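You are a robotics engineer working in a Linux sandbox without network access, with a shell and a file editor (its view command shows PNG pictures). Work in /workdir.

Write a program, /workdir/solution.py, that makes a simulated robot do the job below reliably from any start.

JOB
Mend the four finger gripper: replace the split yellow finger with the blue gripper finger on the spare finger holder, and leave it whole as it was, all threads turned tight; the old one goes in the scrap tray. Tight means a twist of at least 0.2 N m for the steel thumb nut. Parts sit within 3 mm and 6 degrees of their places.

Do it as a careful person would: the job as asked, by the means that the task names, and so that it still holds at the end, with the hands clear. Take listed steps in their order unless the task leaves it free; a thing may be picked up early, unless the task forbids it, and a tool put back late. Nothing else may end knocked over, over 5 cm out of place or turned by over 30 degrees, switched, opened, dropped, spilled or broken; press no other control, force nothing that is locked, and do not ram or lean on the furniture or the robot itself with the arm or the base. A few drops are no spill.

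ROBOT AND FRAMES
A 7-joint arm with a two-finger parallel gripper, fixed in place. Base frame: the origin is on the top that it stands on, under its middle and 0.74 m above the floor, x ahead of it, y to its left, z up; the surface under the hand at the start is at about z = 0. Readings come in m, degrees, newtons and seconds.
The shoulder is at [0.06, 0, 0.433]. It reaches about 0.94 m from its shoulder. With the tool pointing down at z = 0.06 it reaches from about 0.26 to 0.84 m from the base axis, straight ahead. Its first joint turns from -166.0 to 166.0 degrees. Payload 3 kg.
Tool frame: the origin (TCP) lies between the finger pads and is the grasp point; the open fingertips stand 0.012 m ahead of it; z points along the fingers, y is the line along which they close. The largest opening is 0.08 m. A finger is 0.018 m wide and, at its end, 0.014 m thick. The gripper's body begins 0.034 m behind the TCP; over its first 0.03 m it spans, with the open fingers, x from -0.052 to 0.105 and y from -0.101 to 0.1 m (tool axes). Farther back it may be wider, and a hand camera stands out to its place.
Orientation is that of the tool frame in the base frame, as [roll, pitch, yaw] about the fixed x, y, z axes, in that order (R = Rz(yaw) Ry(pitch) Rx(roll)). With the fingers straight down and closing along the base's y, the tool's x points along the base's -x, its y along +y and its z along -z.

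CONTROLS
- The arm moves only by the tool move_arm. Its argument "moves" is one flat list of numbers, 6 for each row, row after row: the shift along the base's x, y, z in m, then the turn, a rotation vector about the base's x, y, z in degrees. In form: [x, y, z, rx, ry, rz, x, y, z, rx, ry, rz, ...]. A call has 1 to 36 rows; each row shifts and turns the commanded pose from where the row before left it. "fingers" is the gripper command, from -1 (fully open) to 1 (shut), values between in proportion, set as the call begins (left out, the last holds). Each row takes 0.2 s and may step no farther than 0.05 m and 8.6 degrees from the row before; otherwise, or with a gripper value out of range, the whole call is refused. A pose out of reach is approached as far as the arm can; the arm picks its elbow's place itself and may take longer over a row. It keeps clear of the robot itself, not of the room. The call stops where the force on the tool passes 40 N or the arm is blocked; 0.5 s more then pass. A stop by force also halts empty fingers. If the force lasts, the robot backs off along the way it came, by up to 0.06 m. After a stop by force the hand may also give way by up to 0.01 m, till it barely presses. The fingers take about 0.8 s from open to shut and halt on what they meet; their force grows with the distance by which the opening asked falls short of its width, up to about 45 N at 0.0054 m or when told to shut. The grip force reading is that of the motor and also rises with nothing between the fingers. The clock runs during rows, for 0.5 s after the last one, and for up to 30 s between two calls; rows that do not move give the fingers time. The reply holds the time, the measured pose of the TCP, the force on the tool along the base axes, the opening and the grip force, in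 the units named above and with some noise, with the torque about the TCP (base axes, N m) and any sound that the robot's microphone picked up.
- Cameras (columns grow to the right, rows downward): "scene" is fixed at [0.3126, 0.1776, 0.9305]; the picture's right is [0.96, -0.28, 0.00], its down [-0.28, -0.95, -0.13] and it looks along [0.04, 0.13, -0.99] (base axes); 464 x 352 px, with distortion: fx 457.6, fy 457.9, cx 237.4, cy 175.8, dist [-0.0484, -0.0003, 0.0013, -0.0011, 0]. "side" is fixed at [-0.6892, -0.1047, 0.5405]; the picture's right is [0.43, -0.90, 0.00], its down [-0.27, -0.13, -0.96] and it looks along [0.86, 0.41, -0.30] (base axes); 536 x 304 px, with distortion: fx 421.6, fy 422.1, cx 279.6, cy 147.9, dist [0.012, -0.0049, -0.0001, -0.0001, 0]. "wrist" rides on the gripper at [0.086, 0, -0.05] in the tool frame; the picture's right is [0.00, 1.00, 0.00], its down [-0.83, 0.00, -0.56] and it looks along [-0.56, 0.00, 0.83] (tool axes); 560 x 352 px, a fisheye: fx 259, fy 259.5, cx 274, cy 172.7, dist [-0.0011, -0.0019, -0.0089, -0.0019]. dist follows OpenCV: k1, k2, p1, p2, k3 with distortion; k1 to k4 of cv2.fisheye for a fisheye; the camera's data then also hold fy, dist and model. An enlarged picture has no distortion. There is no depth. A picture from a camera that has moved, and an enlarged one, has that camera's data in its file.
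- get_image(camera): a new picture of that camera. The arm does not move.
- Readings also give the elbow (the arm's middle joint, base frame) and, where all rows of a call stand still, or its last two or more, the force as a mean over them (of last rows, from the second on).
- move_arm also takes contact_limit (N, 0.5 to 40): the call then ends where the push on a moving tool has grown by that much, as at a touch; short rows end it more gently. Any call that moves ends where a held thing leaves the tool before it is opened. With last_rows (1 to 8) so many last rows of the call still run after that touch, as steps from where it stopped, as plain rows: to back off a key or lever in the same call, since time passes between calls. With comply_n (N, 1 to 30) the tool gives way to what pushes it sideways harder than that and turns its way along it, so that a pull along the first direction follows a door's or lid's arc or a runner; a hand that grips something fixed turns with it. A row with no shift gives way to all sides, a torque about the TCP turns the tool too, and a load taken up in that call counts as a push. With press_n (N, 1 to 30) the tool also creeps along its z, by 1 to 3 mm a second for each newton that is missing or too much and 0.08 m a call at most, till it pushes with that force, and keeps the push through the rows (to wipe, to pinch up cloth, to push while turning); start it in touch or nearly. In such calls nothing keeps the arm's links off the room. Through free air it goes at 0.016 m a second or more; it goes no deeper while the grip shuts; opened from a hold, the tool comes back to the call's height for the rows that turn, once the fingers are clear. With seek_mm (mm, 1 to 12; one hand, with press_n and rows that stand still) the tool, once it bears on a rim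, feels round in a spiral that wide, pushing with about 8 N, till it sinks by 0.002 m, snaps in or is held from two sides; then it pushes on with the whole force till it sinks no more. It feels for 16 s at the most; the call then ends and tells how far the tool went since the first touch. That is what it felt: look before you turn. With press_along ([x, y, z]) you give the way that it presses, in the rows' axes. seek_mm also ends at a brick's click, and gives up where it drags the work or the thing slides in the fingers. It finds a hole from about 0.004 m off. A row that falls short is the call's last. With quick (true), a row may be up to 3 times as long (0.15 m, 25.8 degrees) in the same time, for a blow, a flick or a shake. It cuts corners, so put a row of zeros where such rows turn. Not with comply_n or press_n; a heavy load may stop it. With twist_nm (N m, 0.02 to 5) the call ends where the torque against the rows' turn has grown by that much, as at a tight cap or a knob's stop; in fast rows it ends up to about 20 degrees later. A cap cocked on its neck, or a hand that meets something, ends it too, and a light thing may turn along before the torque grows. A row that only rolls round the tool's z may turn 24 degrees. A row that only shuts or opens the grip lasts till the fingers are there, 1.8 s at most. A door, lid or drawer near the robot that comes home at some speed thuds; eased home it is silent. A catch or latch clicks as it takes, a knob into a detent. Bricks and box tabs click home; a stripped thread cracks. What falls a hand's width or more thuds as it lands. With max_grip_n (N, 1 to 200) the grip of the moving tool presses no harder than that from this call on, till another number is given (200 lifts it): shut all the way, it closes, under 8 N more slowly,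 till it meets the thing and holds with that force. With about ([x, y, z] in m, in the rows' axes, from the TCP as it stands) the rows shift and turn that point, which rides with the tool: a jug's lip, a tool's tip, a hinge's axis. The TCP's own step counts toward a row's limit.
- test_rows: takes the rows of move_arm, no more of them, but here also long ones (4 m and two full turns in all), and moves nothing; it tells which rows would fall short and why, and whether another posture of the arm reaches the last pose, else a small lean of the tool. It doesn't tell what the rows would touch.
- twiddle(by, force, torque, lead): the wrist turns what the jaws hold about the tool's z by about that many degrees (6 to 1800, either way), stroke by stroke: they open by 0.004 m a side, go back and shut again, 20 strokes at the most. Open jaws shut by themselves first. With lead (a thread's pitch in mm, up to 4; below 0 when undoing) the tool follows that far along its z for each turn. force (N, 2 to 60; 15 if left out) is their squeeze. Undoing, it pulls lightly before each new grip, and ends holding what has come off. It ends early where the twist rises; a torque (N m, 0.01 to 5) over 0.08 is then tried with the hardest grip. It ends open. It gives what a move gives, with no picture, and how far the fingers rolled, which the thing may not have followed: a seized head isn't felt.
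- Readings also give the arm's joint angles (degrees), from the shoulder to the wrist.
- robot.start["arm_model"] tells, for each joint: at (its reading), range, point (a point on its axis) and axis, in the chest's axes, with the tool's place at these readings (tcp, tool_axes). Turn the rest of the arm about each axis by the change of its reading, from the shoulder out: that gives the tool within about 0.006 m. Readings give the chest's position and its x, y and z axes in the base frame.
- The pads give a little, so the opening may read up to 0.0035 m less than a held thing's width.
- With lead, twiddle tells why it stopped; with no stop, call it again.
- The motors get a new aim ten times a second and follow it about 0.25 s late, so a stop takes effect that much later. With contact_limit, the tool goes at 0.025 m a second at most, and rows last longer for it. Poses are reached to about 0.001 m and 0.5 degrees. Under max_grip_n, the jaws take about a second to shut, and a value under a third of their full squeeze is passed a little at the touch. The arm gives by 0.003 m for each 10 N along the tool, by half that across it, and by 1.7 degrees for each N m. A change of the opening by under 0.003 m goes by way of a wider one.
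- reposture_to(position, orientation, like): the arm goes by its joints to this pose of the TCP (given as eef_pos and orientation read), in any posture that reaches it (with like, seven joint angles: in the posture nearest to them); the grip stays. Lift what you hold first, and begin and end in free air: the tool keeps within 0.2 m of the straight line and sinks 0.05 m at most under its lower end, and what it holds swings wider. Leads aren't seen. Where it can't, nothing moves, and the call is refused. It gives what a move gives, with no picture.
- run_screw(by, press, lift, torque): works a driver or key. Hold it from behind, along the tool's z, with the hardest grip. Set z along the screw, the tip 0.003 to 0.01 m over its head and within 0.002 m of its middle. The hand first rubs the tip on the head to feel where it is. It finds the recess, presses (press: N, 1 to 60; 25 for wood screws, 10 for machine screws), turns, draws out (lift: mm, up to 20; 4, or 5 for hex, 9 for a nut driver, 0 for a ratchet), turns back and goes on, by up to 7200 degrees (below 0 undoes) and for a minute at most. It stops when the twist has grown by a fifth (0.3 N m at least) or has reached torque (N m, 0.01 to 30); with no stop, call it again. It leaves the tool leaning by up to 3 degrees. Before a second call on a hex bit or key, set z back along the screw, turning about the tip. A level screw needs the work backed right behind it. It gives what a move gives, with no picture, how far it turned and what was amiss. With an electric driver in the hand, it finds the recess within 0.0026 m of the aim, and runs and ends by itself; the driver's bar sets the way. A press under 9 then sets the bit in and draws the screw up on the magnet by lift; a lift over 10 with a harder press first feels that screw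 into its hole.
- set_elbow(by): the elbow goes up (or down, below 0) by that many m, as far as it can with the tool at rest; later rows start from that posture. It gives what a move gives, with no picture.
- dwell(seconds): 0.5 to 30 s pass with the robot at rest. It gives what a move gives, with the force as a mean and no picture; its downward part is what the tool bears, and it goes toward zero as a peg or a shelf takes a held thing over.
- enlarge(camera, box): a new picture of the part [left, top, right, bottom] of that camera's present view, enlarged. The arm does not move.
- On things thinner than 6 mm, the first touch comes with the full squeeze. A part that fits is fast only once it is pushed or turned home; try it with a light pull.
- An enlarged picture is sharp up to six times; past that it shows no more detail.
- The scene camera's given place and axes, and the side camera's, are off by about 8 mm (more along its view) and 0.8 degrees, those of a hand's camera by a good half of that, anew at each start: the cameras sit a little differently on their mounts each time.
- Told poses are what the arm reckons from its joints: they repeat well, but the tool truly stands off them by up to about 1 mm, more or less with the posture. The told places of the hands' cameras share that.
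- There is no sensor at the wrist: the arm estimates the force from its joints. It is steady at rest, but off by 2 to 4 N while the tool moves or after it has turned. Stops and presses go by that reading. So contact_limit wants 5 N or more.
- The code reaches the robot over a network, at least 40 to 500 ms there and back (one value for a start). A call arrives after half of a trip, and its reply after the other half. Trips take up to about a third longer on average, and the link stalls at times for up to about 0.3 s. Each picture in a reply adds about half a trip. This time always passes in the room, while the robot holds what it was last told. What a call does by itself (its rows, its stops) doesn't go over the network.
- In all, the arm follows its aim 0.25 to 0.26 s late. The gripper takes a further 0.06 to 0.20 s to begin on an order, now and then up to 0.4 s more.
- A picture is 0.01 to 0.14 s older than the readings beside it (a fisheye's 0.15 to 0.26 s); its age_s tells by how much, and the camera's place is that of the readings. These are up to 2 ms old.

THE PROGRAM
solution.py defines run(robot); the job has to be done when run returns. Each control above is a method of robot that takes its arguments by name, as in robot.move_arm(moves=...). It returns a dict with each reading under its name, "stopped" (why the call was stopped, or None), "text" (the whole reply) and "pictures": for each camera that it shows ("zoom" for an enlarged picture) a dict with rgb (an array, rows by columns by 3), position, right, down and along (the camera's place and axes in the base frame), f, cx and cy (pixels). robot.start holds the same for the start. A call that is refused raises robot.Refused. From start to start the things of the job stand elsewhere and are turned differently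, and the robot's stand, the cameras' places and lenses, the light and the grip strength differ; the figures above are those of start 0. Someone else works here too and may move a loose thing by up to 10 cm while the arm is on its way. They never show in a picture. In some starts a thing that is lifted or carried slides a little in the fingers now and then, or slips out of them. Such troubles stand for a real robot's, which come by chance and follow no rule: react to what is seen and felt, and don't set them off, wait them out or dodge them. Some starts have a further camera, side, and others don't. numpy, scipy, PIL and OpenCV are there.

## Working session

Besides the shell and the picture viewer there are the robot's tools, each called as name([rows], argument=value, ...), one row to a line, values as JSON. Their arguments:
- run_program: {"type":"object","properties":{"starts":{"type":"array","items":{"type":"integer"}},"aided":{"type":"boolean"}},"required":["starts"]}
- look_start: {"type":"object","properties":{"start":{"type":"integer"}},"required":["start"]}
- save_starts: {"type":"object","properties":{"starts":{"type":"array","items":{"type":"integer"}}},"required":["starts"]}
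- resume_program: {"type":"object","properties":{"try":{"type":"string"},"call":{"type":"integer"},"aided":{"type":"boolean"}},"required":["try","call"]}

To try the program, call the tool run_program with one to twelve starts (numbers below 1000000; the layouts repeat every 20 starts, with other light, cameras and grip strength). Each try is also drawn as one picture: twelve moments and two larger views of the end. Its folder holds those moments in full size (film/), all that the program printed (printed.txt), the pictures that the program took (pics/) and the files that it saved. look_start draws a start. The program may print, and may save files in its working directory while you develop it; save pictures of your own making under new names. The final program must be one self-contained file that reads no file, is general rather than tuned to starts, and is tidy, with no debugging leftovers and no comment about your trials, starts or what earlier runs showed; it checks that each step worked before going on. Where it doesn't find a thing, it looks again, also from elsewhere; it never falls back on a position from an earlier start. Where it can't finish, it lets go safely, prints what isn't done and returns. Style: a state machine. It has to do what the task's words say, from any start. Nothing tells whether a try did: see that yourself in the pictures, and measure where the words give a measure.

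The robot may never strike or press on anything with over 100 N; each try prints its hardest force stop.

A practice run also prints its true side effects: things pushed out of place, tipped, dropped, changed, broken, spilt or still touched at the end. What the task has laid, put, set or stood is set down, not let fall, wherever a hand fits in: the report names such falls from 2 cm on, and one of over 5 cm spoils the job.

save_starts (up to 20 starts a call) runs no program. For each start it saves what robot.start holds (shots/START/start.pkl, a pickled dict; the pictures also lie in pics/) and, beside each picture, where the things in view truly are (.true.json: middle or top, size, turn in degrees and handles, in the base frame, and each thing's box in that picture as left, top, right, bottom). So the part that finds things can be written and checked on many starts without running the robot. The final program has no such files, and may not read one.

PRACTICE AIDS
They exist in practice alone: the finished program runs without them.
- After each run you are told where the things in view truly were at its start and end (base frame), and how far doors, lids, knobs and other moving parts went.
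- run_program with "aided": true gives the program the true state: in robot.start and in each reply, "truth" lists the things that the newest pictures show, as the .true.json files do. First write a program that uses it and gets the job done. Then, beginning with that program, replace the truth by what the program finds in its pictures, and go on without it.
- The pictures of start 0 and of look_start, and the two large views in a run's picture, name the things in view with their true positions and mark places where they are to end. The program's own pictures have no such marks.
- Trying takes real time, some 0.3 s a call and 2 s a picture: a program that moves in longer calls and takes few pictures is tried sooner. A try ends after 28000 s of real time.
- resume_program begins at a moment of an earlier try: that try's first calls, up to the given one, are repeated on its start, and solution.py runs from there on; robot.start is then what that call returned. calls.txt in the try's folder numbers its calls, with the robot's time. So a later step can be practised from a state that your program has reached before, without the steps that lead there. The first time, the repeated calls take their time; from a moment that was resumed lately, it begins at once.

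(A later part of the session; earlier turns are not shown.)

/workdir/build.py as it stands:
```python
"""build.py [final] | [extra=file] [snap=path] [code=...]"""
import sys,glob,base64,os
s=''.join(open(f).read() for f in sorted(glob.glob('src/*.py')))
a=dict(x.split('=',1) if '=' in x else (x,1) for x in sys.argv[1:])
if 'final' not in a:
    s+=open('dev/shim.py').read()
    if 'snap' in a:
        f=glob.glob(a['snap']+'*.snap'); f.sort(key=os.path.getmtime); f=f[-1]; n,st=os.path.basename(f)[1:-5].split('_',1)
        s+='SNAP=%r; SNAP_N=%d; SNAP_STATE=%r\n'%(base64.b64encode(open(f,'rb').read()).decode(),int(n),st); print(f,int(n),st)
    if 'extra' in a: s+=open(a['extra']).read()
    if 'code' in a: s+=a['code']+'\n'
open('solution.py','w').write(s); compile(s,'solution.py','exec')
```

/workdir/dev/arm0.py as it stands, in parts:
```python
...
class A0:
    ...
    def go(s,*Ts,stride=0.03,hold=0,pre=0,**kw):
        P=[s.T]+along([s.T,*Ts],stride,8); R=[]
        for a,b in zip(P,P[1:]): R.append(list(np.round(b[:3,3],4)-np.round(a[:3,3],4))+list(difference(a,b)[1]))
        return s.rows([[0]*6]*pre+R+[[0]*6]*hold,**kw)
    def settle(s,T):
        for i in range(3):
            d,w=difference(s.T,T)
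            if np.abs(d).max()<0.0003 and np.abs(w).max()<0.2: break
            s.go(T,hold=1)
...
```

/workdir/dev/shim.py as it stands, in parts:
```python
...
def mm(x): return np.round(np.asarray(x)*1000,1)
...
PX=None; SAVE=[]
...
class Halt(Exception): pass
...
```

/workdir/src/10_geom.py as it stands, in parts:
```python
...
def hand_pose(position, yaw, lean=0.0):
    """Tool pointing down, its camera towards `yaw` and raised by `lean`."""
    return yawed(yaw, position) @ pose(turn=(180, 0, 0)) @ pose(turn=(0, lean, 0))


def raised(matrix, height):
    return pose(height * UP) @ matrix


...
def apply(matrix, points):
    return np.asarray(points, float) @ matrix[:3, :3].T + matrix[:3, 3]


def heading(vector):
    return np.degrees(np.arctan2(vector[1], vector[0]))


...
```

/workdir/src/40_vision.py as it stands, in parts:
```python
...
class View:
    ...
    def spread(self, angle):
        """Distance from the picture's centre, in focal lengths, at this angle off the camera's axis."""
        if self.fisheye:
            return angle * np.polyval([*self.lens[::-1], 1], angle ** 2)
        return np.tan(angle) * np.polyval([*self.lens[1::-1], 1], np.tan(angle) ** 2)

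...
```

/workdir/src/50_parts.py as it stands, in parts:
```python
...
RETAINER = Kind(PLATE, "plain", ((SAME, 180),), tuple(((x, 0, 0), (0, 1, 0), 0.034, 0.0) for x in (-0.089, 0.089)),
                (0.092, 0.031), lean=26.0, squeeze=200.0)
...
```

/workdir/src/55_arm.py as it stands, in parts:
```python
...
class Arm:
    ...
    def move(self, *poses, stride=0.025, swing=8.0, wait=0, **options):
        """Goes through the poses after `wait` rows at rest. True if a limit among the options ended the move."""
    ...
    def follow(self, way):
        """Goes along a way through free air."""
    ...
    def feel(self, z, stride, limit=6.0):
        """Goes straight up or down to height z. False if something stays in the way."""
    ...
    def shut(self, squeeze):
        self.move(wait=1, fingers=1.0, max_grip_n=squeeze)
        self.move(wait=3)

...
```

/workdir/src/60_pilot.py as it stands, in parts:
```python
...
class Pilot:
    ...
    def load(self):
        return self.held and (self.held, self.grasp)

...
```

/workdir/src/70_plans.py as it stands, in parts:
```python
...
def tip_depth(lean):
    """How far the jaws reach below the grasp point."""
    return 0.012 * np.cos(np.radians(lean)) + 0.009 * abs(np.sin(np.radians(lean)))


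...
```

View /workdir/start0/pics/000_side.png

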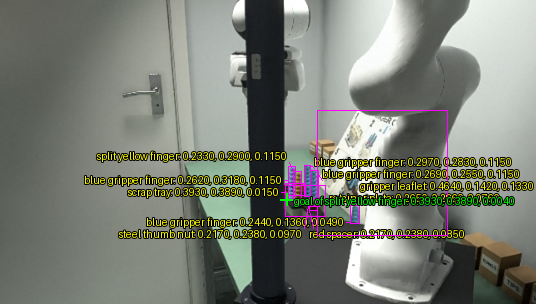

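```bash
cd /workdir && cat src/40_vision.py && awk '$1>=169 && $1<=262' runs/026_start2/moves.txt | cut -c1-260 | sed -n '1,6p;20,23p;40,43p;60,63p;72,94p'
```

```text
# ---------------------------------------------------------------- pictures

class View:
    """A picture with its camera's pose, and with `screens`: things that ride in front of the camera."""

    def __init__(self, picture, frame=None, screens=()):
        self.rgb = np.asarray(picture["rgb"])
        self.size = np.array(self.rgb.shape[1::-1])
        if frame is None:
            frame = pose(picture["position"])
            frame[:3, :3] = Rotation.from_matrix(np.array([picture[axis] for axis in ("right", "down", "along")]).T).as_matrix()
        self.frame, self.screens = frame, list(screens)
        self.focal = np.array([picture["f"], picture.get("fy", picture["f"])])
        self.centre = np.array([picture["cx"], picture["cy"]])
        self.fisheye = picture.get("model") == "fisheye"
        self.lens = np.array(picture.get("dist", np.zeros(5)), float)
        self.blurs = {}

    def relative_to(self, origin):
        view, back = copy.copy(self), inverse(origin)
        view.frame, view.screens = back @ self.frame, [(shape, back @ place) for shape, place in self.screens]
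        return view

    @property
    def eye(self):
        return self.frame[:3, 3]

    def spread(self, angle):
        """Distance from the picture's centre, in focal lengths, at this angle off the camera's axis."""
        if self.fisheye:
            return angle * np.polyval([*self.lens[::-1], 1], angle ** 2)
        return np.tan(angle) * np.polyval([*self.lens[1::-1], 1], np.tan(angle) ** 2)

    def project(self, points):
        x, y, z = np.moveaxis((points - self.eye) @ self.frame[:3, :3], -1, 0)
        radius = np.hypot(x, y) + 1e-12
        length = self.spread(np.minimum(np.arctan2(radius, z), 1.4 if self.fisheye else 1.1))
        return np.stack([x, y], -1) * (length / radius)[..., None] * self.focal + self.centre

    def ray(self, pixel):
        offset = (pixel - self.centre) / self.focal
        angles = np.linspace(0, 1.1, 500)
        angle = np.interp(np.linalg.norm(offset), self.spread(angles), angles)
        return self.frame[:3, :3] @ np.r_[np.sin(angle) * unit(offset), np.cos(angle)]

    def spot(self, pixel, z):
        """The point at height z that the pixel shows."""
        ray = self.ray(pixel)
        return self.eye + ray * (z - self.eye[2]) / min(ray[2], -0.05)

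    def scale(self, point):
        """Pixels to a metre at this point."""
        return np.linalg.norm(np.diff(self.project(point + np.outer([0, 0.001], self.frame[:3, 0])), axis=0)) / 0.001

    def paint(self, things, grow=0):
        """Mask of the pixels that the things cover."""
        mask = np.zeros(self.size[::-1], np.uint8)
        for shape, place in things:
            pixels = np.rint(8 * self.project(apply(place, shape.vertices))).astype(np.int32)
            for corners in np.split(pixels, np.cumsum([len(corners) for corners in shape.corners])[:-1]):
                cv2.fillConvexPoly(mask, cv2.convexHull(corners), 1, cv2.LINE_8, 3)
        return grown(mask, grow)

    @cached_property
    def shades(self):
        """For each pixel: the logarithms of red over green and of blue over green."""
        red, green, blue = cv2.split(np.log(cv2.GaussianBlur(self.rgb.astype(np.float32), (0, 0), 0.8) + 6))
        return np.dstack([red - green, blue - green])

    def shows(self, pixels, border=3):
        inside = ((pixels > border) & (pixels < self.size - 1 - border)).all(-1)
        if self.fisheye:
            inside &= np.linalg.norm(pixels - self.centre, axis=-1) < self.focal[0]
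        return inside

    def hidden(self, points, screens, slack):
        hidden = np.zeros(len(points), bool)
        for shape, place in screens:
            back = inverse(place)
            hidden |= shape.hides(apply(back, points), apply(back, self.eye), slack)
        return hidden

    def blurred(self, sigma):
        key = round(2 * np.log2(max(sigma, 0.7)))
        if key not in self.blurs:
            self.blurs[key] = cv2.GaussianBlur(np.sqrt(self.rgb.astype(np.float32) + 10), (0, 0), 2 ** (key / 2))
        return self.blurs[key]


def grown(mask, pixels):
    return cv2.dilate(mask.astype(np.uint8), np.ones((2 * int(pixels) + 1,) * 2, np.uint8)) > 0


def sample(image, pixels):
    grid = pixels.reshape(len(pixels), -1, 2).astype(np.float32)
    values = cv2.remap(image, grid, None, cv2.INTER_LINEAR, borderMode=cv2.BORDER_REPLICATE)
    return values.reshape(pixels.shape[:-1] + image.shape[2:])


def visible_edges(view, things, screens):
    """Points on the edges and outlines of the things that the view shows, with their directions."""
    points, tangents = [], []
    for shape, place in things:
        flanks, normals = apply(place, shape.flanks[:, :3]), shape.flanks[:, 3:] @ place[:3, :3].T
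        rays = unit(flanks - view.eye)
        grazing = np.abs((rays * normals).sum(1)) < 0.06 * np.linalg.norm(np.cross(rays, place[:3, 2]), axis=1)
        points += [apply(place, shape.edges), flanks[grazing]]
        tangents += [shape.tangents @ place[:3, :3].T, unit(np.cross(rays, normals)[grazing])]
    points, tangents = np.vstack(points), np.vstack(tangents)
    keep = view.shows(view.project(points)) & (np.abs((unit(points - view.eye) * tangents).sum(1)) < 0.95)
    points, tangents = points[keep], tangents[keep]
    keep = ~view.hidden(points, things, -0.0005) & ~view.hidden(points, screens, -0.0003) & ~view.hidden(points, view.screens, 0.001)
    return points[keep], tangents[keep]


OFFSETS = np.linspace(-1, 1, 41)


def edge_profiles(view, things, screens, origin, reach):
    """For each edge point, the contrast found across it within `reach`, and how the point answers to
    a shift and turn of the things (6 columns) and of the camera (6 columns)."""
    points, tangents = visible_edges(view, things, screens)
    if len(points) < 2:
        return np.zeros((0, len(OFFSETS))), np.zeros((0, 12)), np.zeros(0)
    across = unit(np.cross(tangents, points - view.eye))
    pixels = view.project(points)
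    lengthwise = unit(view.project(points + 1e-4 * tangents) - pixels)
    normal = lengthwise[:, ::-1] * (1, -1)
    scale = ((view.project(points + 1e-4 * across) - pixels) * normal).sum(1) / 1e-4
    blur = max(0.7, np.median(np.abs(scale)) * reach / 20)
    line = pixels[:, None] + (scale * reach)[:, None, None] * OFFSETS[:, None] * normal[:, None]
    image, step, side = view.blurred(blur), blur * normal[:, None], 2 * blur * lengthwise[:, None]
    change = sum(sample(image, line + k * side + step) - sample(image, line + k * side - step) for k in (-1, 0, 1)) / 3
    drift = (sample(image, line + side / 2) - sample(image, line - side / 2))
    contrast = np.maximum(np.linalg.norm(change, axis=2) - np.linalg.norm(drift, axis=2), 0) * view.shows(line)
    axes = view.frame[:3, :3]
    answer = np.hstack([across, np.cross(points - origin, across), -across @ axes, -np.cross(points - view.eye, across) @ axes])
    answer[:, [3, 4, 5, 9, 10, 11]] *= np.pi / 180
    return contrast, answer, 1 / np.abs(scale)


def best_shift(contrast, answer, reach):
    """The change, in units of its likely size, that lays the most edge points on edges."""
    strength = np.pad(contrast / (contrast + 1.0), ((0, 0), (1, 1)))
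    rows, random = np.arange(len(strength)), np.random.default_rng(0)
    tries = np.vstack([np.zeros(answer.shape[1]), random.uniform(-1, 1, (2500, answer.shape[1]))])
    for spread in (0.2, 0.1, 0.05, 0.02):
        columns = np.clip(np.rint((tries @ answer.T / reach + 1) * (len(OFFSETS) - 1) / 2) + 1, 0, len(OFFSETS) + 1)
        score = strength[rows, columns.astype(int)].mean(1) * (1 - 0.03 * (tries ** 2).sum(1))
        best = tries[np.argsort(-score)[:20]]
        tries = np.vstack([best, np.repeat(best, 30, 0) + spread * random.normal(size=(600, answer.shape[1]))])
    return best[0]


def nearest_edges(contrast, reach):
    """How far from each point the likeliest edge lies, and how clear it is."""
    peaks = (contrast[:, 1:-1] > contrast[:, :-2]) & (contrast[:, 1:-1] >= contrast[:, 2:])
    clear = peaks * contrast[:, 1:-1] / (contrast[:, 1:-1] + 0.4)
    column = np.argmax(clear * np.exp(-2 * OFFSETS[1:-1] ** 2), 1)
    rows = np.arange(len(contrast))
    before, at, after = (contrast[rows, column + k] for k in (0, 1, 2))
    between_samples = np.clip((after - before) / (2 * (2 * at - before - after) + 1e-9), -0.5, 0.5)
    return reach * (OFFSETS[column + 1] + between_samples * (OFFSETS[1] - OFFSETS[0])), clear[rows, column]


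def fit(parts, place, views, doubt, screens=(), camera_doubt=(0, 0)):
    """Pose at which the edges of the parts (shapes with poses relative to `place`) match the views.

    `doubt` tells how far `place` may be off along and about the base axes (m, degrees); with
    `camera_doubt` the camera's mount is corrected too. Also gives the share of the edges that was found.
    """
    doubt = np.r_[doubt, np.repeat(camera_doubt, 3)]
    free, total = doubt > 0, np.zeros(np.count_nonzero(doubt))
    reach, searched = None, 0
    for remaining in range(7, -1, -1):
        things = [(shape, place @ offset) for shape, offset in parts]

        def measure(distance):
            found = [edge_profiles(view, things, screens, place[:3, 3], distance) for view in views]
            contrast, answer, pixel = (np.concatenate(column) for column in zip(*found))
            return contrast, answer[:, free] * doubt[free], pixel

        if reach is None:
            _, answer, pixel = measure(0.002)
            if len(answer) < 12:
                return place, 0.0
            finest = max(0.0007, 2.5 * np.median(pixel))
            reach = first = max(finest, 1.2 * np.percentile(np.linalg.norm(answer, axis=1), 90))
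        contrast, answer, pixel = measure(reach)
        if len(answer) < 12:
            return place, 0.0
        distance, clear = nearest_edges(contrast, reach)
        noise = np.hypot(0.00015, 0.6 * pixel)
        if remaining == 0:
            return place, float(np.mean((clear > 0.45) & (np.abs(distance) < 2 * noise)))
        if searched < 2 and reach > 1.5 * finest:
            change = best_shift(contrast, answer * reach / first, reach) * reach / first
            searched += 1
        else:
            change = np.zeros(len(total))
            for _ in range(6):
                weight = clear ** 2 / (noise ** 2 + (distance - answer @ change) ** 2) / 4
                normal = (answer.T * weight) @ answer + np.eye(len(total))
                change = np.linalg.solve(normal, (answer.T * weight) @ distance - total)
        total += change
        step = np.zeros(12)
        step[free] = change * doubt[free]
        place = pose(place[:3, 3] + step[:3], step[3:6]) @ pose(-place[:3, 3]) @ place
        for view in views:
            view.frame = view.frame @ pose(step[6:9], step[9:])
        reach = max(finest, reach / 2.5)
169 437.0 move_arm 11 {'contact_limit': 6.0} [0.359, 0.2384, 0.1089] [179.9, -14.2, 44.8] F [-0.6, -0.6, 0.0] T [-0.08, -0.06, 0.17] op 0.0403 0.1 j [-1.2, 29.6, 24.1, 143.3, -123.3, 6.7, -83.2]  
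170 439.2 move_arm 5 {'fingers': 0.135} [0.3588, 0.2388, 0.1087] [-180.0, -14.0, 14.8] F [0.1, -0.4, -0.4] T [0.06, 0.09, 0.29] op 0.0343 0.0 j [-2.4, 28.0, 28.5, 146.5, -111.6, 15.8, -62.6]  
171 442.8 move_arm 9 {'fingers': 1.0, 'max_grip_n': 30.0} [0.3587, 0.2386, 0.1089] [-179.9, -14.1, 74.8] F [-1.4, -0.3, -0.4] T [0.15, -0.08, 0.4] op 0.0251 24.4 j [7.4, 31.5, 14.3, 137.6, -131.0, -5.6, -104.3]  
172 445.8 move_arm 9 {'fingers': 0.135} [0.3591, 0.2383, 0.1088] [179.8, -14.0, 14.7] F [-1.1, -0.7, -0.6] T [-0.03, -0.02, 0.47] op 0.0343 0.1 j [-3.7, 28.3, 29.7, 146.7, -111.0, 16.5, -63.4]  
173 449.0 move_arm 9 {'fingers': 1.0, 'max_grip_n': 30.0} [0.3588, 0.2388, 0.1091] [180.0, -14.2, 74.9] F [-0.3, 2.1, -0.2] T [-0.03, 0.22, 0.32] op 0.0251 23.7 j [6.6, 31.5, 14.8, 138.1, -129.4, -5.3, -106.4]  
174 453.0 move_arm 9 {'fingers': 0.135} [0.3589, 0.2389, 0.1094] [179.8, -14.2, 14.8] F [0.4, -1.0, 0.4] T [0.22, 0.12, 0.27] op 0.0343 0.0 j [-4.0, 28.2, 30.1, 146.8, -111.4, 16.6, -63.2]  
188 498.3 move_arm 9 {'fingers': 0.135} [0.3591, 0.2387, 0.1107] [179.8, -14.0, 14.7] F [0.9, -0.5, 0.0] T [0.04, 0.2, 0.33] op 0.0343 0.0 j [-12.4, 30.5, 37.7, 147.6, -110.1, 20.6, -66.8]  
189 501.6 move_arm 9 {'fingers': 1.0, 'max_grip_n': 30.0} [0.3588, 0.2386, 0.1108] [180.0, -14.2, 75.1] F [-1.1, -1.6, 1.0] T [0.34, -0.1, 0.14] op 0.0251 23.7 j [0.0, 31.4, 19.1, 141.5, -116.9, -2.6, -122.1]  
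190 504.6 move_arm 9 {'fingers': 0.135} [0.3588, 0.2382, 0.1107] [-179.9, -13.9, 14.7] F [-1.6, -0.5, 0.3] T [0.06, -0.17, 0.43] op 0.034 0.0 j [-13.2, 30.7, 38.2, 147.7, -110.3, 20.6, -67.1]  
191 508.1 move_arm 9 {'fingers': 1.0, 'max_grip_n': 30.0} [0.3587, 0.2382, 0.1111] [180.0, -14.2, 74.9] F [-3.2, -1.9, 2.9] T [0.06, -0.08, 0.17] op 0.0251 24.1 j [-1.1, 31.4, 20.0, 141.9, -116.0, -2.1, -123.3]  
208 563.4 move_arm 9 {'fingers': 0.135} [0.3587, 0.238, 0.1134] [179.9, -14.1, 14.7] F [-0.4, -0.4, 0.2] T [-0.05, 0.07, 0.38] op 0.0347 0.1 j [-20.4, 33.2, 44.7, 148.6, -109.9, 24.6, -69.8]  
209 567.0 move_arm 9 {'fingers': 1.0, 'max_grip_n': 30.0} [0.3585, 0.2384, 0.1135] [179.9, -14.1, 74.8] F [-3.9, -0.9, 0.5] T [0.19, 0.16, 0.36] op 0.0248 27.2 j [-9.4, 32.2, 27.1, 144.4, -109.3, 1.8, -132.4]  
210 570.0 move_arm 9 {'fingers': 0.135} [0.3589, 0.2385, 0.113] [-180.0, -14.0, 14.7] F [0.1, 0.5, 0.1] T [-0.21, 0.15, 0.35] op 0.0347 0.1 j [-20.8, 33.6, 45.0, 148.5, -109.8, 24.8, -70.1]  
211 573.3 move_arm 9 {'fingers': 1.0, 'max_grip_n': 30.0} [0.3586, 0.2388, 0.1133] [-179.9, -14.3, 74.9] F [-3.6, -1.1, -0.7] T [0.11, -0.22, 0.29] op 0.0248 27.4 j [-9.8, 32.5, 27.3, 144.3, -109.0, 1.7, -133.1]  
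228 621.1 move_arm 9 {'fingers': 0.135} [0.3586, 0.2383, 0.1145] [-179.9, -14.0, 14.9] F [-0.4, 0.4, -0.7] T [-0.01, 0.09, 0.29] op 0.0347 0.1 j [-23.4, 34.5, 47.2, 149.0, -109.6, 26.1, -71.4]  
229 624.3 move_arm 9 {'fingers': 1.0, 'max_grip_n': 30.0} [0.3585, 0.2383, 0.1146] [179.9, -14.1, 74.8] F [-1.1, -1.6, 0.6] T [0.32, 0.14, 0.29] op 0.0248 27.8 j [-13.8, 33.0, 30.9, 145.3, -107.1, 3.9, -136.0]  
230 625.8 move_arm 2 {} [0.3585, 0.2383, 0.1147] [179.9, -14.1, 74.8] F [-2.3, -2.4, -9.2] T [0.19, -0.03, 0.25] op 0.0248 27.8 j [-13.8, 33.0, 30.9, 145.3, -107.1, 3.9, -136.0]  
231 627.0 move_arm 1 {} [0.3585, 0.2383, 0.1147] [179.9, -14.1, 74.8] F [-2.1, -2.4, -1.5] T [0.15, -0.18, 0.37] op 0.0248 27.2 j [-13.8, 33.0, 30.9, 145.3, -107.2, 3.9, -135.8]  
240 648.8 move_arm 9 {'fingers': 0.135} [0.3586, 0.2386, 0.1145] [179.9, -14.0, 14.9] F [-1.4, -0.5, 0.4] T [0.13, -0.05, 0.41] op 0.0347 0.1 j [-24.4, 35.1, 48.1, 149.1, -109.6, 27.1, -71.8]  
241 652.0 move_arm 9 {'fingers': 1.0, 'max_grip_n': 30.0} [0.3586, 0.2388, 0.1146] [179.9, -14.2, 75.1] F [0.4, 0.2, 0.8] T [-0.08, 0.19, 0.39] op 0.0248 28.1 j [-14.6, 33.3, 31.6, 145.4, -106.9, 4.3, -136.7]  
242 653.8 move_arm 2 {} [0.3586, 0.2388, 0.1146] [179.8, -14.1, 75.0] F [-0.7, -2.7, -11.0] T [0.18, 0.16, 0.47] op 0.0248 27.0 j [-14.6, 33.3, 31.6, 145.4, -107.0, 4.4, -136.5]  
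243 655.0 move_arm 1 {} [0.3586, 0.2388, 0.1146] [179.8, -14.2, 75.0] F [-0.4, -2.9, -0.6] T [0.01, 0.25, 0.41] op 0.0248 27.4 j [-14.6, 33.3, 31.6, 145.4, -107.1, 4.4, -136.4]  
244 658.4 move_arm 9 {'fingers': 0.135} [0.3588, 0.2388, 0.1148] [-179.9, -14.0, 15.0] F [-1.5, -0.6, 0.2] T [0.04, 0.03, 0.21] op 0.0347 0.1 j [-24.5, 35.1, 48.1, 149.0, -109.6, 26.9, -72.0]  
245 661.8 move_arm 9 {'fingers': 1.0, 'max_grip_n': 30.0} [0.3587, 0.2388, 0.1152] [-179.9, -14.2, 74.8] F [-1.7, 0.7, -0.5] T [0.36, -0.1, 0.26] op 0.0248 27.4 j [-14.7, 33.3, 31.6, 145.5, -106.4, 4.1, -137.1]  
246 663.3 move_arm 2 {} [0.3587, 0.2388, 0.1152] [-179.9, -14.2, 74.7] F [-3.0, -1.9, -5.8] T [0.12, 0.04, 0.15] op 0.0248 27.6 j [-14.7, 33.2, 31.6, 145.5, -106.4, 4.2, -136.9]  
247 664.5 move_arm 1 {} [0.3587, 0.2388, 0.1152] [-179.9, -14.2, 74.7] F [-1.3, -1.1, -0.1] T [0.16, 0.12, 0.2] op 0.0248 26.9 j [-14.7, 33.3, 31.6, 145.5, -106.5, 4.2, -136.8]  
248 667.6 move_arm 9 {'fingers': 0.135} [0.3587, 0.2385, 0.1143] [179.9, -14.2, 14.6] F [-0.9, -0.2, 0.2] T [-0.19, 0.0, 0.37] op 0.0347 0.1 j [-24.9, 35.5, 48.6, 149.1, -110.1, 27.7, -71.3]  
249 671.2 move_arm 9 {'fingers': 1.0, 'max_grip_n': 30.0} [0.3588, 0.2386, 0.1152] [-179.9, -14.1, 74.8] F [-4.5, -1.0, 1.6] T [-0.06, 0.05, 0.08] op 0.0248 28.1 j [-14.8, 33.2, 31.6, 145.6, -105.9, 4.2, -137.5]  
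250 672.7 move_arm 2 {} [0.3588, 0.2386, 0.1152] [-179.9, -14.1, 74.8] F [-2.1, -1.4, -7.0] T [-0.01, 0.06, 0.17] op 0.0248 27.6 j [-14.8, 33.2, 31.7, 145.6, -105.9, 4.3, -137.4]  
251 673.9 move_arm 1 {} [0.3588, 0.2386, 0.1152] [-180.0, -14.1, 74.8] F [-2.2, -2.3, 0.7] T [0.02, 0.0, 0.26] op 0.0248 27.9 j [-14.8, 33.2, 31.7, 145.6, -106.1, 4.3, -137.3]  
252 677.1 move_arm 9 {'fingers': 0.135} [0.3592, 0.2385, 0.1145] [-180.0, -13.9, 14.7] F [-1.2, -1.4, 0.2] T [0.09, 0.07, 0.45] op 0.0347 0.0 j [-24.9, 35.5, 48.5, 149.0, -109.4, 27.3, -72.1]  
253 680.4 move_arm 9 {'fingers': 1.0, 'max_grip_n': 30.0} [0.3589, 0.2389, 0.1148] [180.0, -14.1, 75.0] F [-2.6, -1.3, 1.0] T [0.19, -0.02, 0.27] op 0.0248 27.2 j [-14.8, 33.3, 31.7, 145.5, -106.1, 4.4, -137.6]  
254 681.9 move_arm 2 {} [0.3589, 0.2389, 0.1148] [180.0, -14.1, 74.9] F [-2.1, -1.5, -7.9] T [-0.04, -0.1, 0.23] op 0.0248 27.3 j [-14.8, 33.3, 31.7, 145.5, -106.0, 4.4, -137.4]  
255 683.2 move_arm 1 {} [0.3589, 0.2389, 0.1148] [180.0, -14.1, 74.9] F [-1.8, -2.1, -0.3] T [-0.03, -0.1, 0.25] op 0.0248 28.1 j [-14.8, 33.3, 31.8, 145.5, -106.1, 4.4, -137.3]  
256 686.3 move_arm 9 {'fingers': 0.135} [0.3589, 0.2382, 0.115] [-179.9, -14.1, 14.8] F [0.5, -0.3, -0.7] T [-0.06, 0.14, 0.18] op 0.0347 0.0 j [-25.3, 35.5, 48.8, 149.2, -109.9, 27.5, -71.9]  
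257 689.6 move_arm 9 {'fingers': 1.0, 'max_grip_n': 30.0} [0.3588, 0.2383, 0.1151] [180.0, -14.2, 74.7] F [-2.6, -0.1, 0.0] T [0.08, -0.19, 0.25] op 0.0248 25.1 j [-15.3, 33.4, 32.1, 145.6, -106.5, 4.5, -137.0]  
258 691.1 move_arm 2 {} [0.3588, 0.2383, 0.1151] [-180.0, -14.2, 74.6] F [-3.1, -2.0, -6.2] T [-0.03, 0.02, 0.29] op 0.0248 25.0 j [-15.3, 33.4, 32.1, 145.6, -106.6, 4.6, -136.8]  
259 692.4 move_arm 1 {} [0.3588, 0.2383, 0.1151] [-180.0, -14.2, 74.6] F [-1.9, -1.4, 0.0] T [0.08, -0.07, 0.06] op 0.0248 24.7 j [-15.3, 33.4, 32.2, 145.6, -106.6, 4.6, -136.7]  
260 695.6 move_arm 9 {'fingers': 0.135} [0.3593, 0.238, 0.1148] [179.9, -13.8, 14.7] F [-1.2, -0.8, 0.5] T [0.07, -0.1, 0.57] op 0.0347 0.0 j [-25.6, 35.8, 49.2, 149.1, -108.9, 27.9, -72.7]  
261 699.0 move_arm 9 {'fingers': 1.0, 'max_grip_n': 30.0} [0.3589, 0.2387, 0.1151] [179.5, -14.1, 75.0] F [-1.3, -1.9, -0.4] T [0.28, -0.15, 0.48] op 0.0248 25.0 j [-17.0, 33.8, 33.9, 145.8, -106.8, 6.0, -137.4]  
262 700.6 move_arm 2 {} [0.3591, 0.2388, 0.1171] [179.5, -14.0, 75.0] F [-1.2, -2.0, -0.7] T [0.16, 0.17, 0.34] op 0.0248 24.3 j [-16.8, 33.3, 33.7, 146.0, -105.9, 5.6, -138.0]  
```

```bash
cd /workdir && grep -n "def tru" -A6 dev/lib.py dev/arm0.py | head -20; python3 - <<'E'
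import json,glob
print(json.load(open(glob.glob('shots/2/pics/*scene*.true.json')[0]))['things'][4])
E
cat > dev/x2.py <<'E'

def tru(name,cam='wrist'):
    r=PX.get_image(camera=cam); return [{k:v for k,v in t.items() if k not in('name','box','size','handles')} for t in r.get('truth',[]) if name in t['name']]
def PATCH(job):
    a=job.arm; plate=[p for p in job.parts if p.kind is RETAINER][0]; B=plate.seat
    sgn=1 if apply(B,(1,0,0))[0]>B[0,3] else -1
    first=True
    for u0,lean in ((0.089,26),(0.089,15),(0.056,26),(0.056,16)):
        for err in (0,1.0,2.0):
            c=apply(B,(sgn*u0,0,0)); T=hand_pose((*c[:2],0.072+0.0012+tip_depth(lean)),heading(B[:3,3]-c)+err,lean)
            if first: job.pilot.go([(0,raised(T,0.06),[T])]); first=False
            a.spread(0.046)
            if err==0: a.follow([raised(a.tool,0.03),raised(T,0.04),raised(T,0.02)]); a.feel(T[2,3]+0.004,0.003)
            a.settle(T); a.shut(200); T0=a.aim
            ok=a.feel(T[2,3]+0.028,0.004,limit=10); print(u0,lean,err,ok,mm(a.tool[2,3]-T[2,3]),a.opening,a.force,tru('retainer'))
            a.aim=a.tool; a.move(T0,stride=0.004,contact_limit=15); a.spread(0.046)
    print(tru('retainer')); raise Halt()
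E
python3 build.py snap=runs/026_start2/s0356_choose extra=dev/x2.py; tail -3 runs/026_start2/calls.txt | cut -c1-200
```

```text
dev/lib.py:47:def tru(a,name,near=None):
dev/lib.py-48-    T=[t for t in a.last.get('truth',[]) if name in t['name'] and 'centre' in t]
dev/lib.py-49-    if not T: return None
dev/lib.py-50-    if near is not None: T.sort(key=lambda t:np.linalg.norm(np.array(t['centre'])-near))
dev/lib.py-51-    t=T[0]; return (t['centre'],t['yaw'],t['tilt'])
dev/lib.py-52-def outer(a,n,P,h=0.06,cam='side'):
dev/lib.py-53-    s=a.r.start['pictures'][cam]; u,v=project(s,P)[0]; h=h*s['f']/np.linalg.norm(P-s['position']); return a.zoom(n,[u-h,v-h,u+h,v+h],cam)
--
dev/arm0.py:56:    def tru(s,name,near):
dev/arm0.py-57-        T=[t for t in s.last.get('truth') or [] if name in t['name'] and 'centre' in t]
dev/arm0.py-58-        T.sort(key=lambda t:np.linalg.norm(np.array(t['centre'])-near))
dev/arm0.py-59-        return (T[0]['centre'],T[0]['yaw'],T[0]['tilt']) if T else None
dev/arm0.py-60-AM= {'at': [79.89, -0.99, 2.11, 137.64, 0.06, 43.34, 81.97], 'range': [[-164.0, 164.0], [-99.0, 99.0], [-164.0, 164.0], [6.0, 174.0], [-164.0, 164.0], [-33.0, 179.0], [-209.0, 119.0]], 'point': [[0.06, 0.0, 0.0], [0.06, 0.0, 0.0], [0.059, -0.0054, 0.316], [0.0705, 0.0763, 0.3174], [0.1157, 0.3967, 0.0948], [0.1157, 0.3967, 0.0948], [0.1281, 0.4838, -0.0122]], 'axis': [[0.0, 0.0, 1.0], [-0.9845, 0.1756, 0.0], [-0.003, -0.0171, 0.9999], [-0.9903, 0.1393, -0.0006], [0.0961, 0.6797, -0.7272], [-0.9901, 0.14, 0.0001], [-0.0001, 0.0001, -1.0]], 'slides': [False, False, False, False, False, False, False], 'tcp': [0.128, 0.4839, -0.1122], 'tool_axes': [[-1.0, 0.0003, 0.0001], [0.0003, 1.0, 0.0001], [-0.0001, 0.0001, -1.0]]}
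{'name': 'retainer plate', 'centre': [0.407, 0.286, 0.076], 'size': [0.204, 0.09, 0.008], 'yaw': -135.0, 'tilt': 0, 'foot_top_z': [0.072, 0.08], 'box': [198, 202, 263, 274]}
runs/026_start2/s0356_choose.snap 356 choose
366 947.3 s move_arm
367 949.7 s move_arm
368 952.0 s move_arm
```

resume_program(try="026_start2", call=356, aided=true)

```text
start 2: the program ran to its end; ended at 1102 s after 87 calls; force stops 0; side effects: none; picture: runs/027_start2/film.png
truly, at the start (base frame, m): blue gripper finger middle [0.403, 0.318, 0.115], turned 135.0 degrees; blue gripper finger middle [0.193, 0.271, 0.049], turned -39.0 degrees; blue gripper finger middle [0.438, 0.283, 0.115], turned -45.0 degrees; blue gripper finger middle [0.41, 0.255, 0.115], turned -45.0 degrees; retainer plate middle [0.407, 0.286, 0.076], turned -135.0 degrees; red spacer middle [0.455, 0.334, 0.085], turned -135.0 degrees; red spacer middle [0.359, 0.238, 0.085], turned -135.0 degrees; steel thumb nut middle [0.455, 0.334, 0.097], turned -135.0 degrees; steel thumb nut middle [0.359, 0.238, 0.097], turned -135.0 degrees; split yellow finger middle [0.375, 0.29, 0.115], turned 135.0 degrees; mend scrap top [0.626, 0.477, 0.004], turned -135.0 degrees; spare finger holder middle [0.166, 0.187, 0.007], turned -135.0 degrees
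truly, at the end (base frame, m): blue gripper finger middle [0.403, 0.319, 0.115], turned 135.0 degrees; blue gripper finger middle [0.193, 0.271, 0.049], turned -39.0 degrees; blue gripper finger middle [0.438, 0.283, 0.115], turned -45.0 degrees; blue gripper finger middle [0.41, 0.255, 0.115], turned -45.0 degrees; retainer plate middle [0.407, 0.286, 0.076], turned -135.0 degrees; red spacer middle [0.463, 0.428, 0.005], turned -135.0 degrees; red spacer middle [0.392, 0.498, 0.005], turned -136.0 degrees; steel thumb nut middle [0.534, 0.386, 0.008], turned -74.0 degrees; steel thumb nut middle [0.582, 0.718, 0.008], turned 66.0 degrees; split yellow finger middle [0.375, 0.29, 0.115], turned 135.0 degrees; gripper leaflet middle [0.566, 0.142, 0.133], turned -143.0 degrees; scrap tray middle [0.626, 0.477, 0.015], turned -135.0 degrees; spare finger holder middle [0.166, 0.187, 0.007], turned -135.0 degrees; stock carton middle [0.831, 0.286, 0.035], turned -138.0 degrees; stock carton middle [0.875, 0.33, 0.025], turned -133.0 degrees
0.089 26 0 False 24.1 0.0337 [-0.8 -0.3 -4.2] [{'centre': [0.407, 0.286, 0.089], 'yaw': -135.0, 'tilt': 7, 'foot_top_z': [0.073, 0.105]}]
0.089 26 1.0 False 19.1 0.0337 [-0.7 -0.6 -0.8] [{'centre': [0.407, 0.286, 0.085], 'yaw': -135.0, 'tilt': 6, 'foot_top_z': [0.069, 0.101]}]
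0.089 26 2.0 False 19.3 0.0337 [-4.9 -1.6  0.1] [{'centre': [0.407, 0.286, 0.085], 'yaw': -135.0, 'tilt': 7, 'foot_top_z': [0.069, 0.102]}]
0.089 15 0 True 27.9 0.0337 [-1.2  0.5 -1.4] [{'centre': [0.408, 0.287, 0.104], 'yaw': -135.0, 'tilt': 0, 'foot_top_z': [0.1, 0.108]}]
0.089 15 1.0 False 19.1 0.0337 [-4.5 -1.1 -1.4] [{'centre': [0.407, 0.286, 0.085], 'yaw': -135.0, 'tilt': 6, 'foot_top_z': [0.069, 0.101]}]
0.089 15 2.0 False 18.7 0.0337 [-5.2 -4.  -0.9] [{'centre': [0.407, 0.286, 0.085], 'yaw': -135.0, 'tilt': 7, 'foot_top_z': [0.068, 0.102]}]
Traceback (most recent call last):
  File "solution.py", line 1740, in run
    job=restore(base64.b64decode(SNAP)); PX.__dict__['n']=SNAP_N; PATCH(job); job.run(getattr(job,SNAP_STATE))
                                                                  ~~~~~^^^^^
  File "solution.py", line 1763, in PATCH
    ok=a.feel(T[2,3]+0.028,0.004,limit=10); print(u0,lean,err,ok,mm(a.tool[2,3]-T[2,3]),a.opening,a.force,tru('retainer'))
  File "solution.py", line 794, in feel
    if not self.move(at_height(self.aim, z), stride=stride, contact_limit=limit):
           ~~~~~~~~~^^^^^^^^^^^^^^^^^^^^^^^^^^^^^^^^^^^^^^^^^^^^^^^^^^^^^^^^^^^^
  File "solution.py", line 766, in move
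    raise Slipped("the part slipped out of the jaws")
<run_path>.Slipped: the part slipped out of the jaws
```

```bash
cd /workdir; cut -c1-300 runs/027_start2/moves.txt | sed -n '1,14p;32,48p' ; echo; tail -8 runs/027_start2/moves.txt | cut -c1-300
```

```text
357 936.5 move_arm 10 {} [0.4693, 0.349, 0.1473] [-180.0, -26.0, -134.7] F [1.3, 0.3, 0.2] T [-0.12, 0.23, 0.24] op 0.034 0.1 j [40.3, 37.3, 0.7, 106.8, -2.6, 61.9, -2.5]  
358 938.0 move_arm 1 {'fingers': -0.1499999999999999} [0.4691, 0.3491, 0.1483] [-180.0, -26.0, -134.7] F [1.1, 0.6, 0.5] T [-0.17, 0.09, 0.07] op 0.0459 0.0 j [40.3, 37.2, 0.7, 106.8, -2.6, 62.0, -2.5]  
359 940.4 move_arm 7 {} [0.4699, 0.35, 0.1076] [-180.0, -26.0, -134.7] F [1.6, 0.2, 0.5] T [-0.1, 0.38, -0.05] op 0.0459 0.1 j [40.0, 42.3, 1.0, 105.1, -3.0, 58.6, -2.2]  
360 942.7 move_arm 6 {'contact_limit': 6.0} [0.4699, 0.3501, 0.0917] [-180.0, -26.0, -134.7] F [-0.3, 0.5, 0.0] T [-0.07, -0.04, 0.2] op 0.0459 0.0 j [40.0, 44.4, 1.1, 104.2, -3.1, 57.4, -2.1]  
361 944.5 move_arm 4 {} [0.4697, 0.3489, 0.0877] [-180.0, -26.0, -134.7] F [-0.5, -0.7, -0.6] T [-0.01, 0.1, 0.01] op 0.0459 0.1 j [40.0, 44.8, 1.0, 104.2, -3.2, 56.9, -2.1]  
362 946.3 move_arm 4 {} [0.4695, 0.349, 0.0879] [-180.0, -26.0, -134.7] F [0.5, -0.3, -0.6] T [0.03, 0.02, -0.02] op 0.0459 0.1 j [39.9, 44.8, 1.1, 104.2, -3.2, 57.0, -2.1]  
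363 948.2 move_arm 4 {} [0.4698, 0.35, 0.088] [-180.0, -26.0, -135.2] F [-0.7, -0.5, 0.0] T [0.18, 0.05, 0.25] op 0.0459 0.1 j [41.1, 44.8, -0.2, 104.1, -1.8, 57.0, -2.5]  
364 950.1 move_arm 4 {} [0.4694, 0.3489, 0.0876] [-180.0, -26.0, -134.7] F [-0.9, 0.1, -0.1] T [0.08, -0.11, 0.24] op 0.0459 0.1 j [41.1, 44.8, -0.2, 104.3, -2.1, 56.9, -2.8]  
365 952.2 move_arm 1 {'fingers': 1.0, 'max_grip_n': 200} [0.4694, 0.3489, 0.0877] [-180.0, -26.0, -134.7] F [-0.6, 0.0, -0.2] T [0.01, -0.16, 0.24] op 0.0337 40.7 j [41.1, 44.8, -0.2, 104.3, -2.1, 56.9, -2.8]  
366 953.9 move_arm 3 {} [0.4694, 0.3489, 0.0877] [-180.0, -26.0, -134.7] F [-0.8, -0.1, -0.3] T [0.07, -0.12, 0.21] op 0.0337 41.1 j [41.1, 44.8, -0.2, 104.3, -2.1, 56.9, -2.8]  
367 957.0 move_arm 8 {'contact_limit': 10} [0.4685, 0.3481, 0.1113] [-180.0, -26.0, -134.7] F [-0.4, 0.4, -3.4] T [-0.16, 0.2, -0.2] op 0.0337 40.9 j [41.0, 41.6, 0.0, 105.8, -2.2, 58.6, -2.7] stopped in row 8: the force on the tool changed by as much as was aske 
368 959.4 move_arm 5 {'contact_limit': 10} [0.4686, 0.3482, 0.112] [-180.0, -26.0, -134.7] F [-0.8, -0.3, -4.2] T [0.0, -0.16, 0.11] op 0.0337 41.0 j [41.0, 41.5, 0.0, 105.8, -2.2, 58.7, -2.7] stopped in row 5: the force on the tool changed by as much as was aske 
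370 962.6 move_arm 7 {'contact_limit': 15} [0.4698, 0.3493, 0.0882] [180.0, -26.4, -134.8] F [-3.1, -2.5, 3.4] T [-0.04, 0.16, 0.03] op 0.0337 41.1 j [40.9, 45.0, 0.1, 103.7, -2.3, 57.6, -2.5]  
371 964.4 move_arm 1 {'fingers': -0.1499999999999999} [0.4699, 0.3493, 0.0884] [180.0, -26.3, -134.8] F [0.1, -0.5, 1.7] T [0.08, 0.12, 0.02] op 0.0455 0.0 j [40.9, 44.9, 0.1, 103.8, -2.3, 57.5, -2.5]  
390 999.7 move_arm 3 {} [0.4693, 0.3495, 0.0877] [179.9, -26.1, -133.1] F [-1.4, -0.4, -0.4] T [0.08, -0.1, -0.32] op 0.0337 41.2 j [40.6, 44.8, 0.6, 104.2, -3.4, 57.0, -3.2]  
391 1002.5 move_arm 8 {'contact_limit': 10} [0.4685, 0.3486, 0.1067] [179.8, -26.2, -133.3] F [-3.4, -0.7, -1.0] T [0.08, 0.17, -0.12] op 0.0337 40.6 j [40.3, 42.3, 0.8, 105.3, -3.3, 58.5, -3.2] stopped in row 8: the force on the tool changed by as much as was aske 
392 1004.7 move_arm 10 {'contact_limit': 10} [0.4685, 0.3486, 0.1072] [179.6, -26.3, -133.2] F [-4.9, -1.6, 0.1] T [-0.12, 0.19, -0.19] op 0.0337 40.6 j [40.2, 42.3, 0.9, 105.2, -3.3, 58.8, -3.3] stopped in row 6: the force on the tool changed by as much as was aske 
394 1007.6 move_arm 5 {'contact_limit': 15} [0.4696, 0.3498, 0.089] [-179.9, -26.1, -133.2] F [-7.0, -0.5, 1.5] T [-0.05, 0.13, -0.39] op 0.0337 40.7 j [40.5, 44.7, 0.7, 104.2, -3.7, 57.1, -2.9]  
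395 1010.5 move_arm 1 {'fingers': -0.1499999999999999} [0.4699, 0.3495, 0.089] [-179.9, -26.0, -133.4] F [-1.1, 0.8, 0.1] T [-0.02, -0.19, 0.08] op 0.0455 0.1 j [40.4, 44.7, 0.8, 104.2, -3.6, 57.1, -2.9]  
396 1011.7 move_arm 1 {'fingers': -0.1499999999999999} [0.4699, 0.3495, 0.0891] [-179.9, -26.0, -133.4] F [-1.1, 1.0, 0.1] T [0.01, -0.14, 0.15] op 0.0455 0.0 j [40.4, 44.7, 0.8, 104.2, -3.6, 57.1, -2.9]  
397 1013.9 move_arm 6 {} [0.4701, 0.3493, 0.1055] [-179.7, -14.7, -134.1] F [-0.1, 1.7, 0.4] T [0.15, -0.07, 0.1] op 0.0455 0.0 j [39.5, 37.6, 1.2, 115.5, -3.5, 41.6, -2.4]  
398 1016.1 move_arm 6 {'contact_limit': 6.0} [0.4704, 0.3497, 0.0895] [-179.7, -14.7, -134.1] F [-0.7, -0.4, 0.5] T [-0.16, -0.02, -0.01] op 0.0455 0.1 j [39.5, 39.9, 1.1, 114.5, -3.7, 40.3, -2.3]  
399 1018.1 move_arm 4 {} [0.4696, 0.3496, 0.0876] [179.9, -15.0, -134.5] F [-0.6, -0.7, -0.1] T [-0.14, 0.03, 0.11] op 0.0455 0.0 j [39.3, 40.2, 1.4, 114.2, -3.2, 40.6, -2.3]  
400 1019.9 move_arm 4 {} [0.4694, 0.3489, 0.0872] [179.9, -15.0, -135.0] F [-0.5, -0.3, 0.1] T [-0.03, -0.13, 0.2] op 0.0455 0.1 j [39.2, 40.2, 1.4, 114.4, -3.1, 40.5, -2.0]  
401 1021.8 move_arm 4 {} [0.4697, 0.3497, 0.087] [179.9, -15.0, -135.0] F [-1.0, -0.8, -0.2] T [-0.06, -0.01, 0.06] op 0.0455 0.1 j [39.2, 40.3, 1.4, 114.2, -3.1, 40.5, -2.0]  
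402 1023.6 move_arm 4 {} [0.4699, 0.3492, 0.0867] [-179.4, -15.0, -134.7] F [-0.7, -0.9, -1.3] T [-0.14, 0.0, 0.02] op 0.0455 0.0 j [39.7, 40.3, 1.0, 114.3, -3.8, 40.4, -1.6]  
403 1025.3 move_arm 1 {'fingers': 1.0, 'max_grip_n': 200} [0.47, 0.3488, 0.0866] [-179.3, -15.0, -134.7] F [-0.7, -1.2, -1.2] T [-0.18, -0.06, 0.01] op 0.0337 40.6 j [39.8, 40.3, 1.0, 114.3, -3.9, 40.4, -1.5]  
404 1027.1 move_arm 3 {} [0.4699, 0.3489, 0.0866] [-179.3, -15.0, -134.7] F [-0.6, -1.1, -1.1] T [-0.21, -0.06, 0.06] op 0.0337 40.8 j [39.8, 40.3, 1.0, 114.3, -3.9, 40.4, -1.6]  
405 1029.8 move_arm 8 {'contact_limit': 10} [0.4698, 0.349, 0.115] [-179.4, -15.1, -134.7] F [-1.2, 0.5, -1.4] T [0.08, -0.23, -0.02] op 0.0337 40.8 j [39.5, 36.4, 1.2, 115.6, -3.7, 43.0, -1.7]  
407 1033.0 move_arm 7 {'contact_limit': 15} [0.4696, 0.3488, 0.0877] [179.9, -15.2, -134.8] F [0.5, -1.3, -0.4] T [0.33, -0.13, -0.09] op 0.0337 40.8 j [39.0, 40.2, 1.6, 114.2, -3.3, 40.9, -2.1]  
408 1034.5 move_arm 1 {'fingers': -0.1499999999999999} [0.4696, 0.349, 0.0875] [179.8, -15.2, -134.8] F [1.2, -0.3, 0.5] T [0.33, 0.04, 0.05] op 0.0455 0.0 j [39.0, 40.3, 1.6, 114.2, -3.3, 40.8, -2.1]  

436 1088.0 move_arm 6 {'contact_limit': 6.0} [0.4481, 0.3276, 0.091] [179.8, -25.7, -133.0] F [-0.1, -0.7, -1.1] T [-0.07, 0.03, -0.08] op 0.0455 0.1 j [38.6, 40.7, 2.2, 112.0, -5.0, 53.0, -2.4]  
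437 1089.9 move_arm 4 {} [0.4462, 0.3251, 0.0877] [179.8, -25.7, -134.8] F [-1.0, 0.1, 0.3] T [-0.05, 0.06, 0.02] op 0.0455 0.0 j [38.3, 40.8, 2.2, 112.5, -4.2, 52.4, -1.4]  
438 1091.7 move_arm 4 {} [0.4468, 0.3265, 0.0879] [-179.8, -26.1, -135.0] F [-0.8, 0.0, 0.1] T [0.14, 0.09, 0.06] op 0.0455 0.0 j [38.6, 41.1, 2.1, 111.9, -4.4, 53.1, -1.0]  
439 1093.6 move_arm 4 {} [0.4461, 0.3256, 0.0876] [179.9, -26.2, -134.6] F [-0.3, 0.3, -0.3] T [-0.2, 0.15, 0.01] op 0.0455 0.0 j [38.5, 41.1, 2.2, 112.0, -4.5, 53.2, -1.4]  
440 1095.4 move_arm 4 {} [0.4463, 0.3257, 0.0879] [179.9, -26.2, -134.6] F [-0.5, 0.5, -0.4] T [-0.29, 0.03, 0.07] op 0.0455 0.0 j [38.4, 41.0, 2.3, 111.9, -4.5, 53.3, -1.4]  
441 1097.6 move_arm 1 {'fingers': 1.0, 'max_grip_n': 200} [0.4463, 0.3258, 0.0881] [179.9, -26.2, -134.6] F [-0.5, 0.5, -0.3] T [-0.24, 0.0, 0.17] op 0.0337 40.7 j [38.4, 41.0, 2.3, 111.9, -4.5, 53.3, -1.4]  
442 1099.4 move_arm 3 {} [0.4463, 0.3258, 0.0881] [179.9, -26.2, -134.6] F [-0.5, 0.9, -0.3] T [-0.21, -0.03, 0.15] op 0.0337 41.2 j [38.4, 41.0, 2.3, 111.9, -4.5, 53.3, -1.4]  
443 1102.1 move_arm 8 {'contact_limit': 10} [0.4455, 0.3258, 0.1103] [179.9, -26.2, -134.6] F [0.3, -0.8, 1.1] T [0.18, 0.29, -0.28] op 0.0 32.5 j [38.3, 38.0, 2.5, 113.2, -4.4, 55.1, -1.5] stopped in row 8: the held thing left the tool; the commanded pose is  
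```

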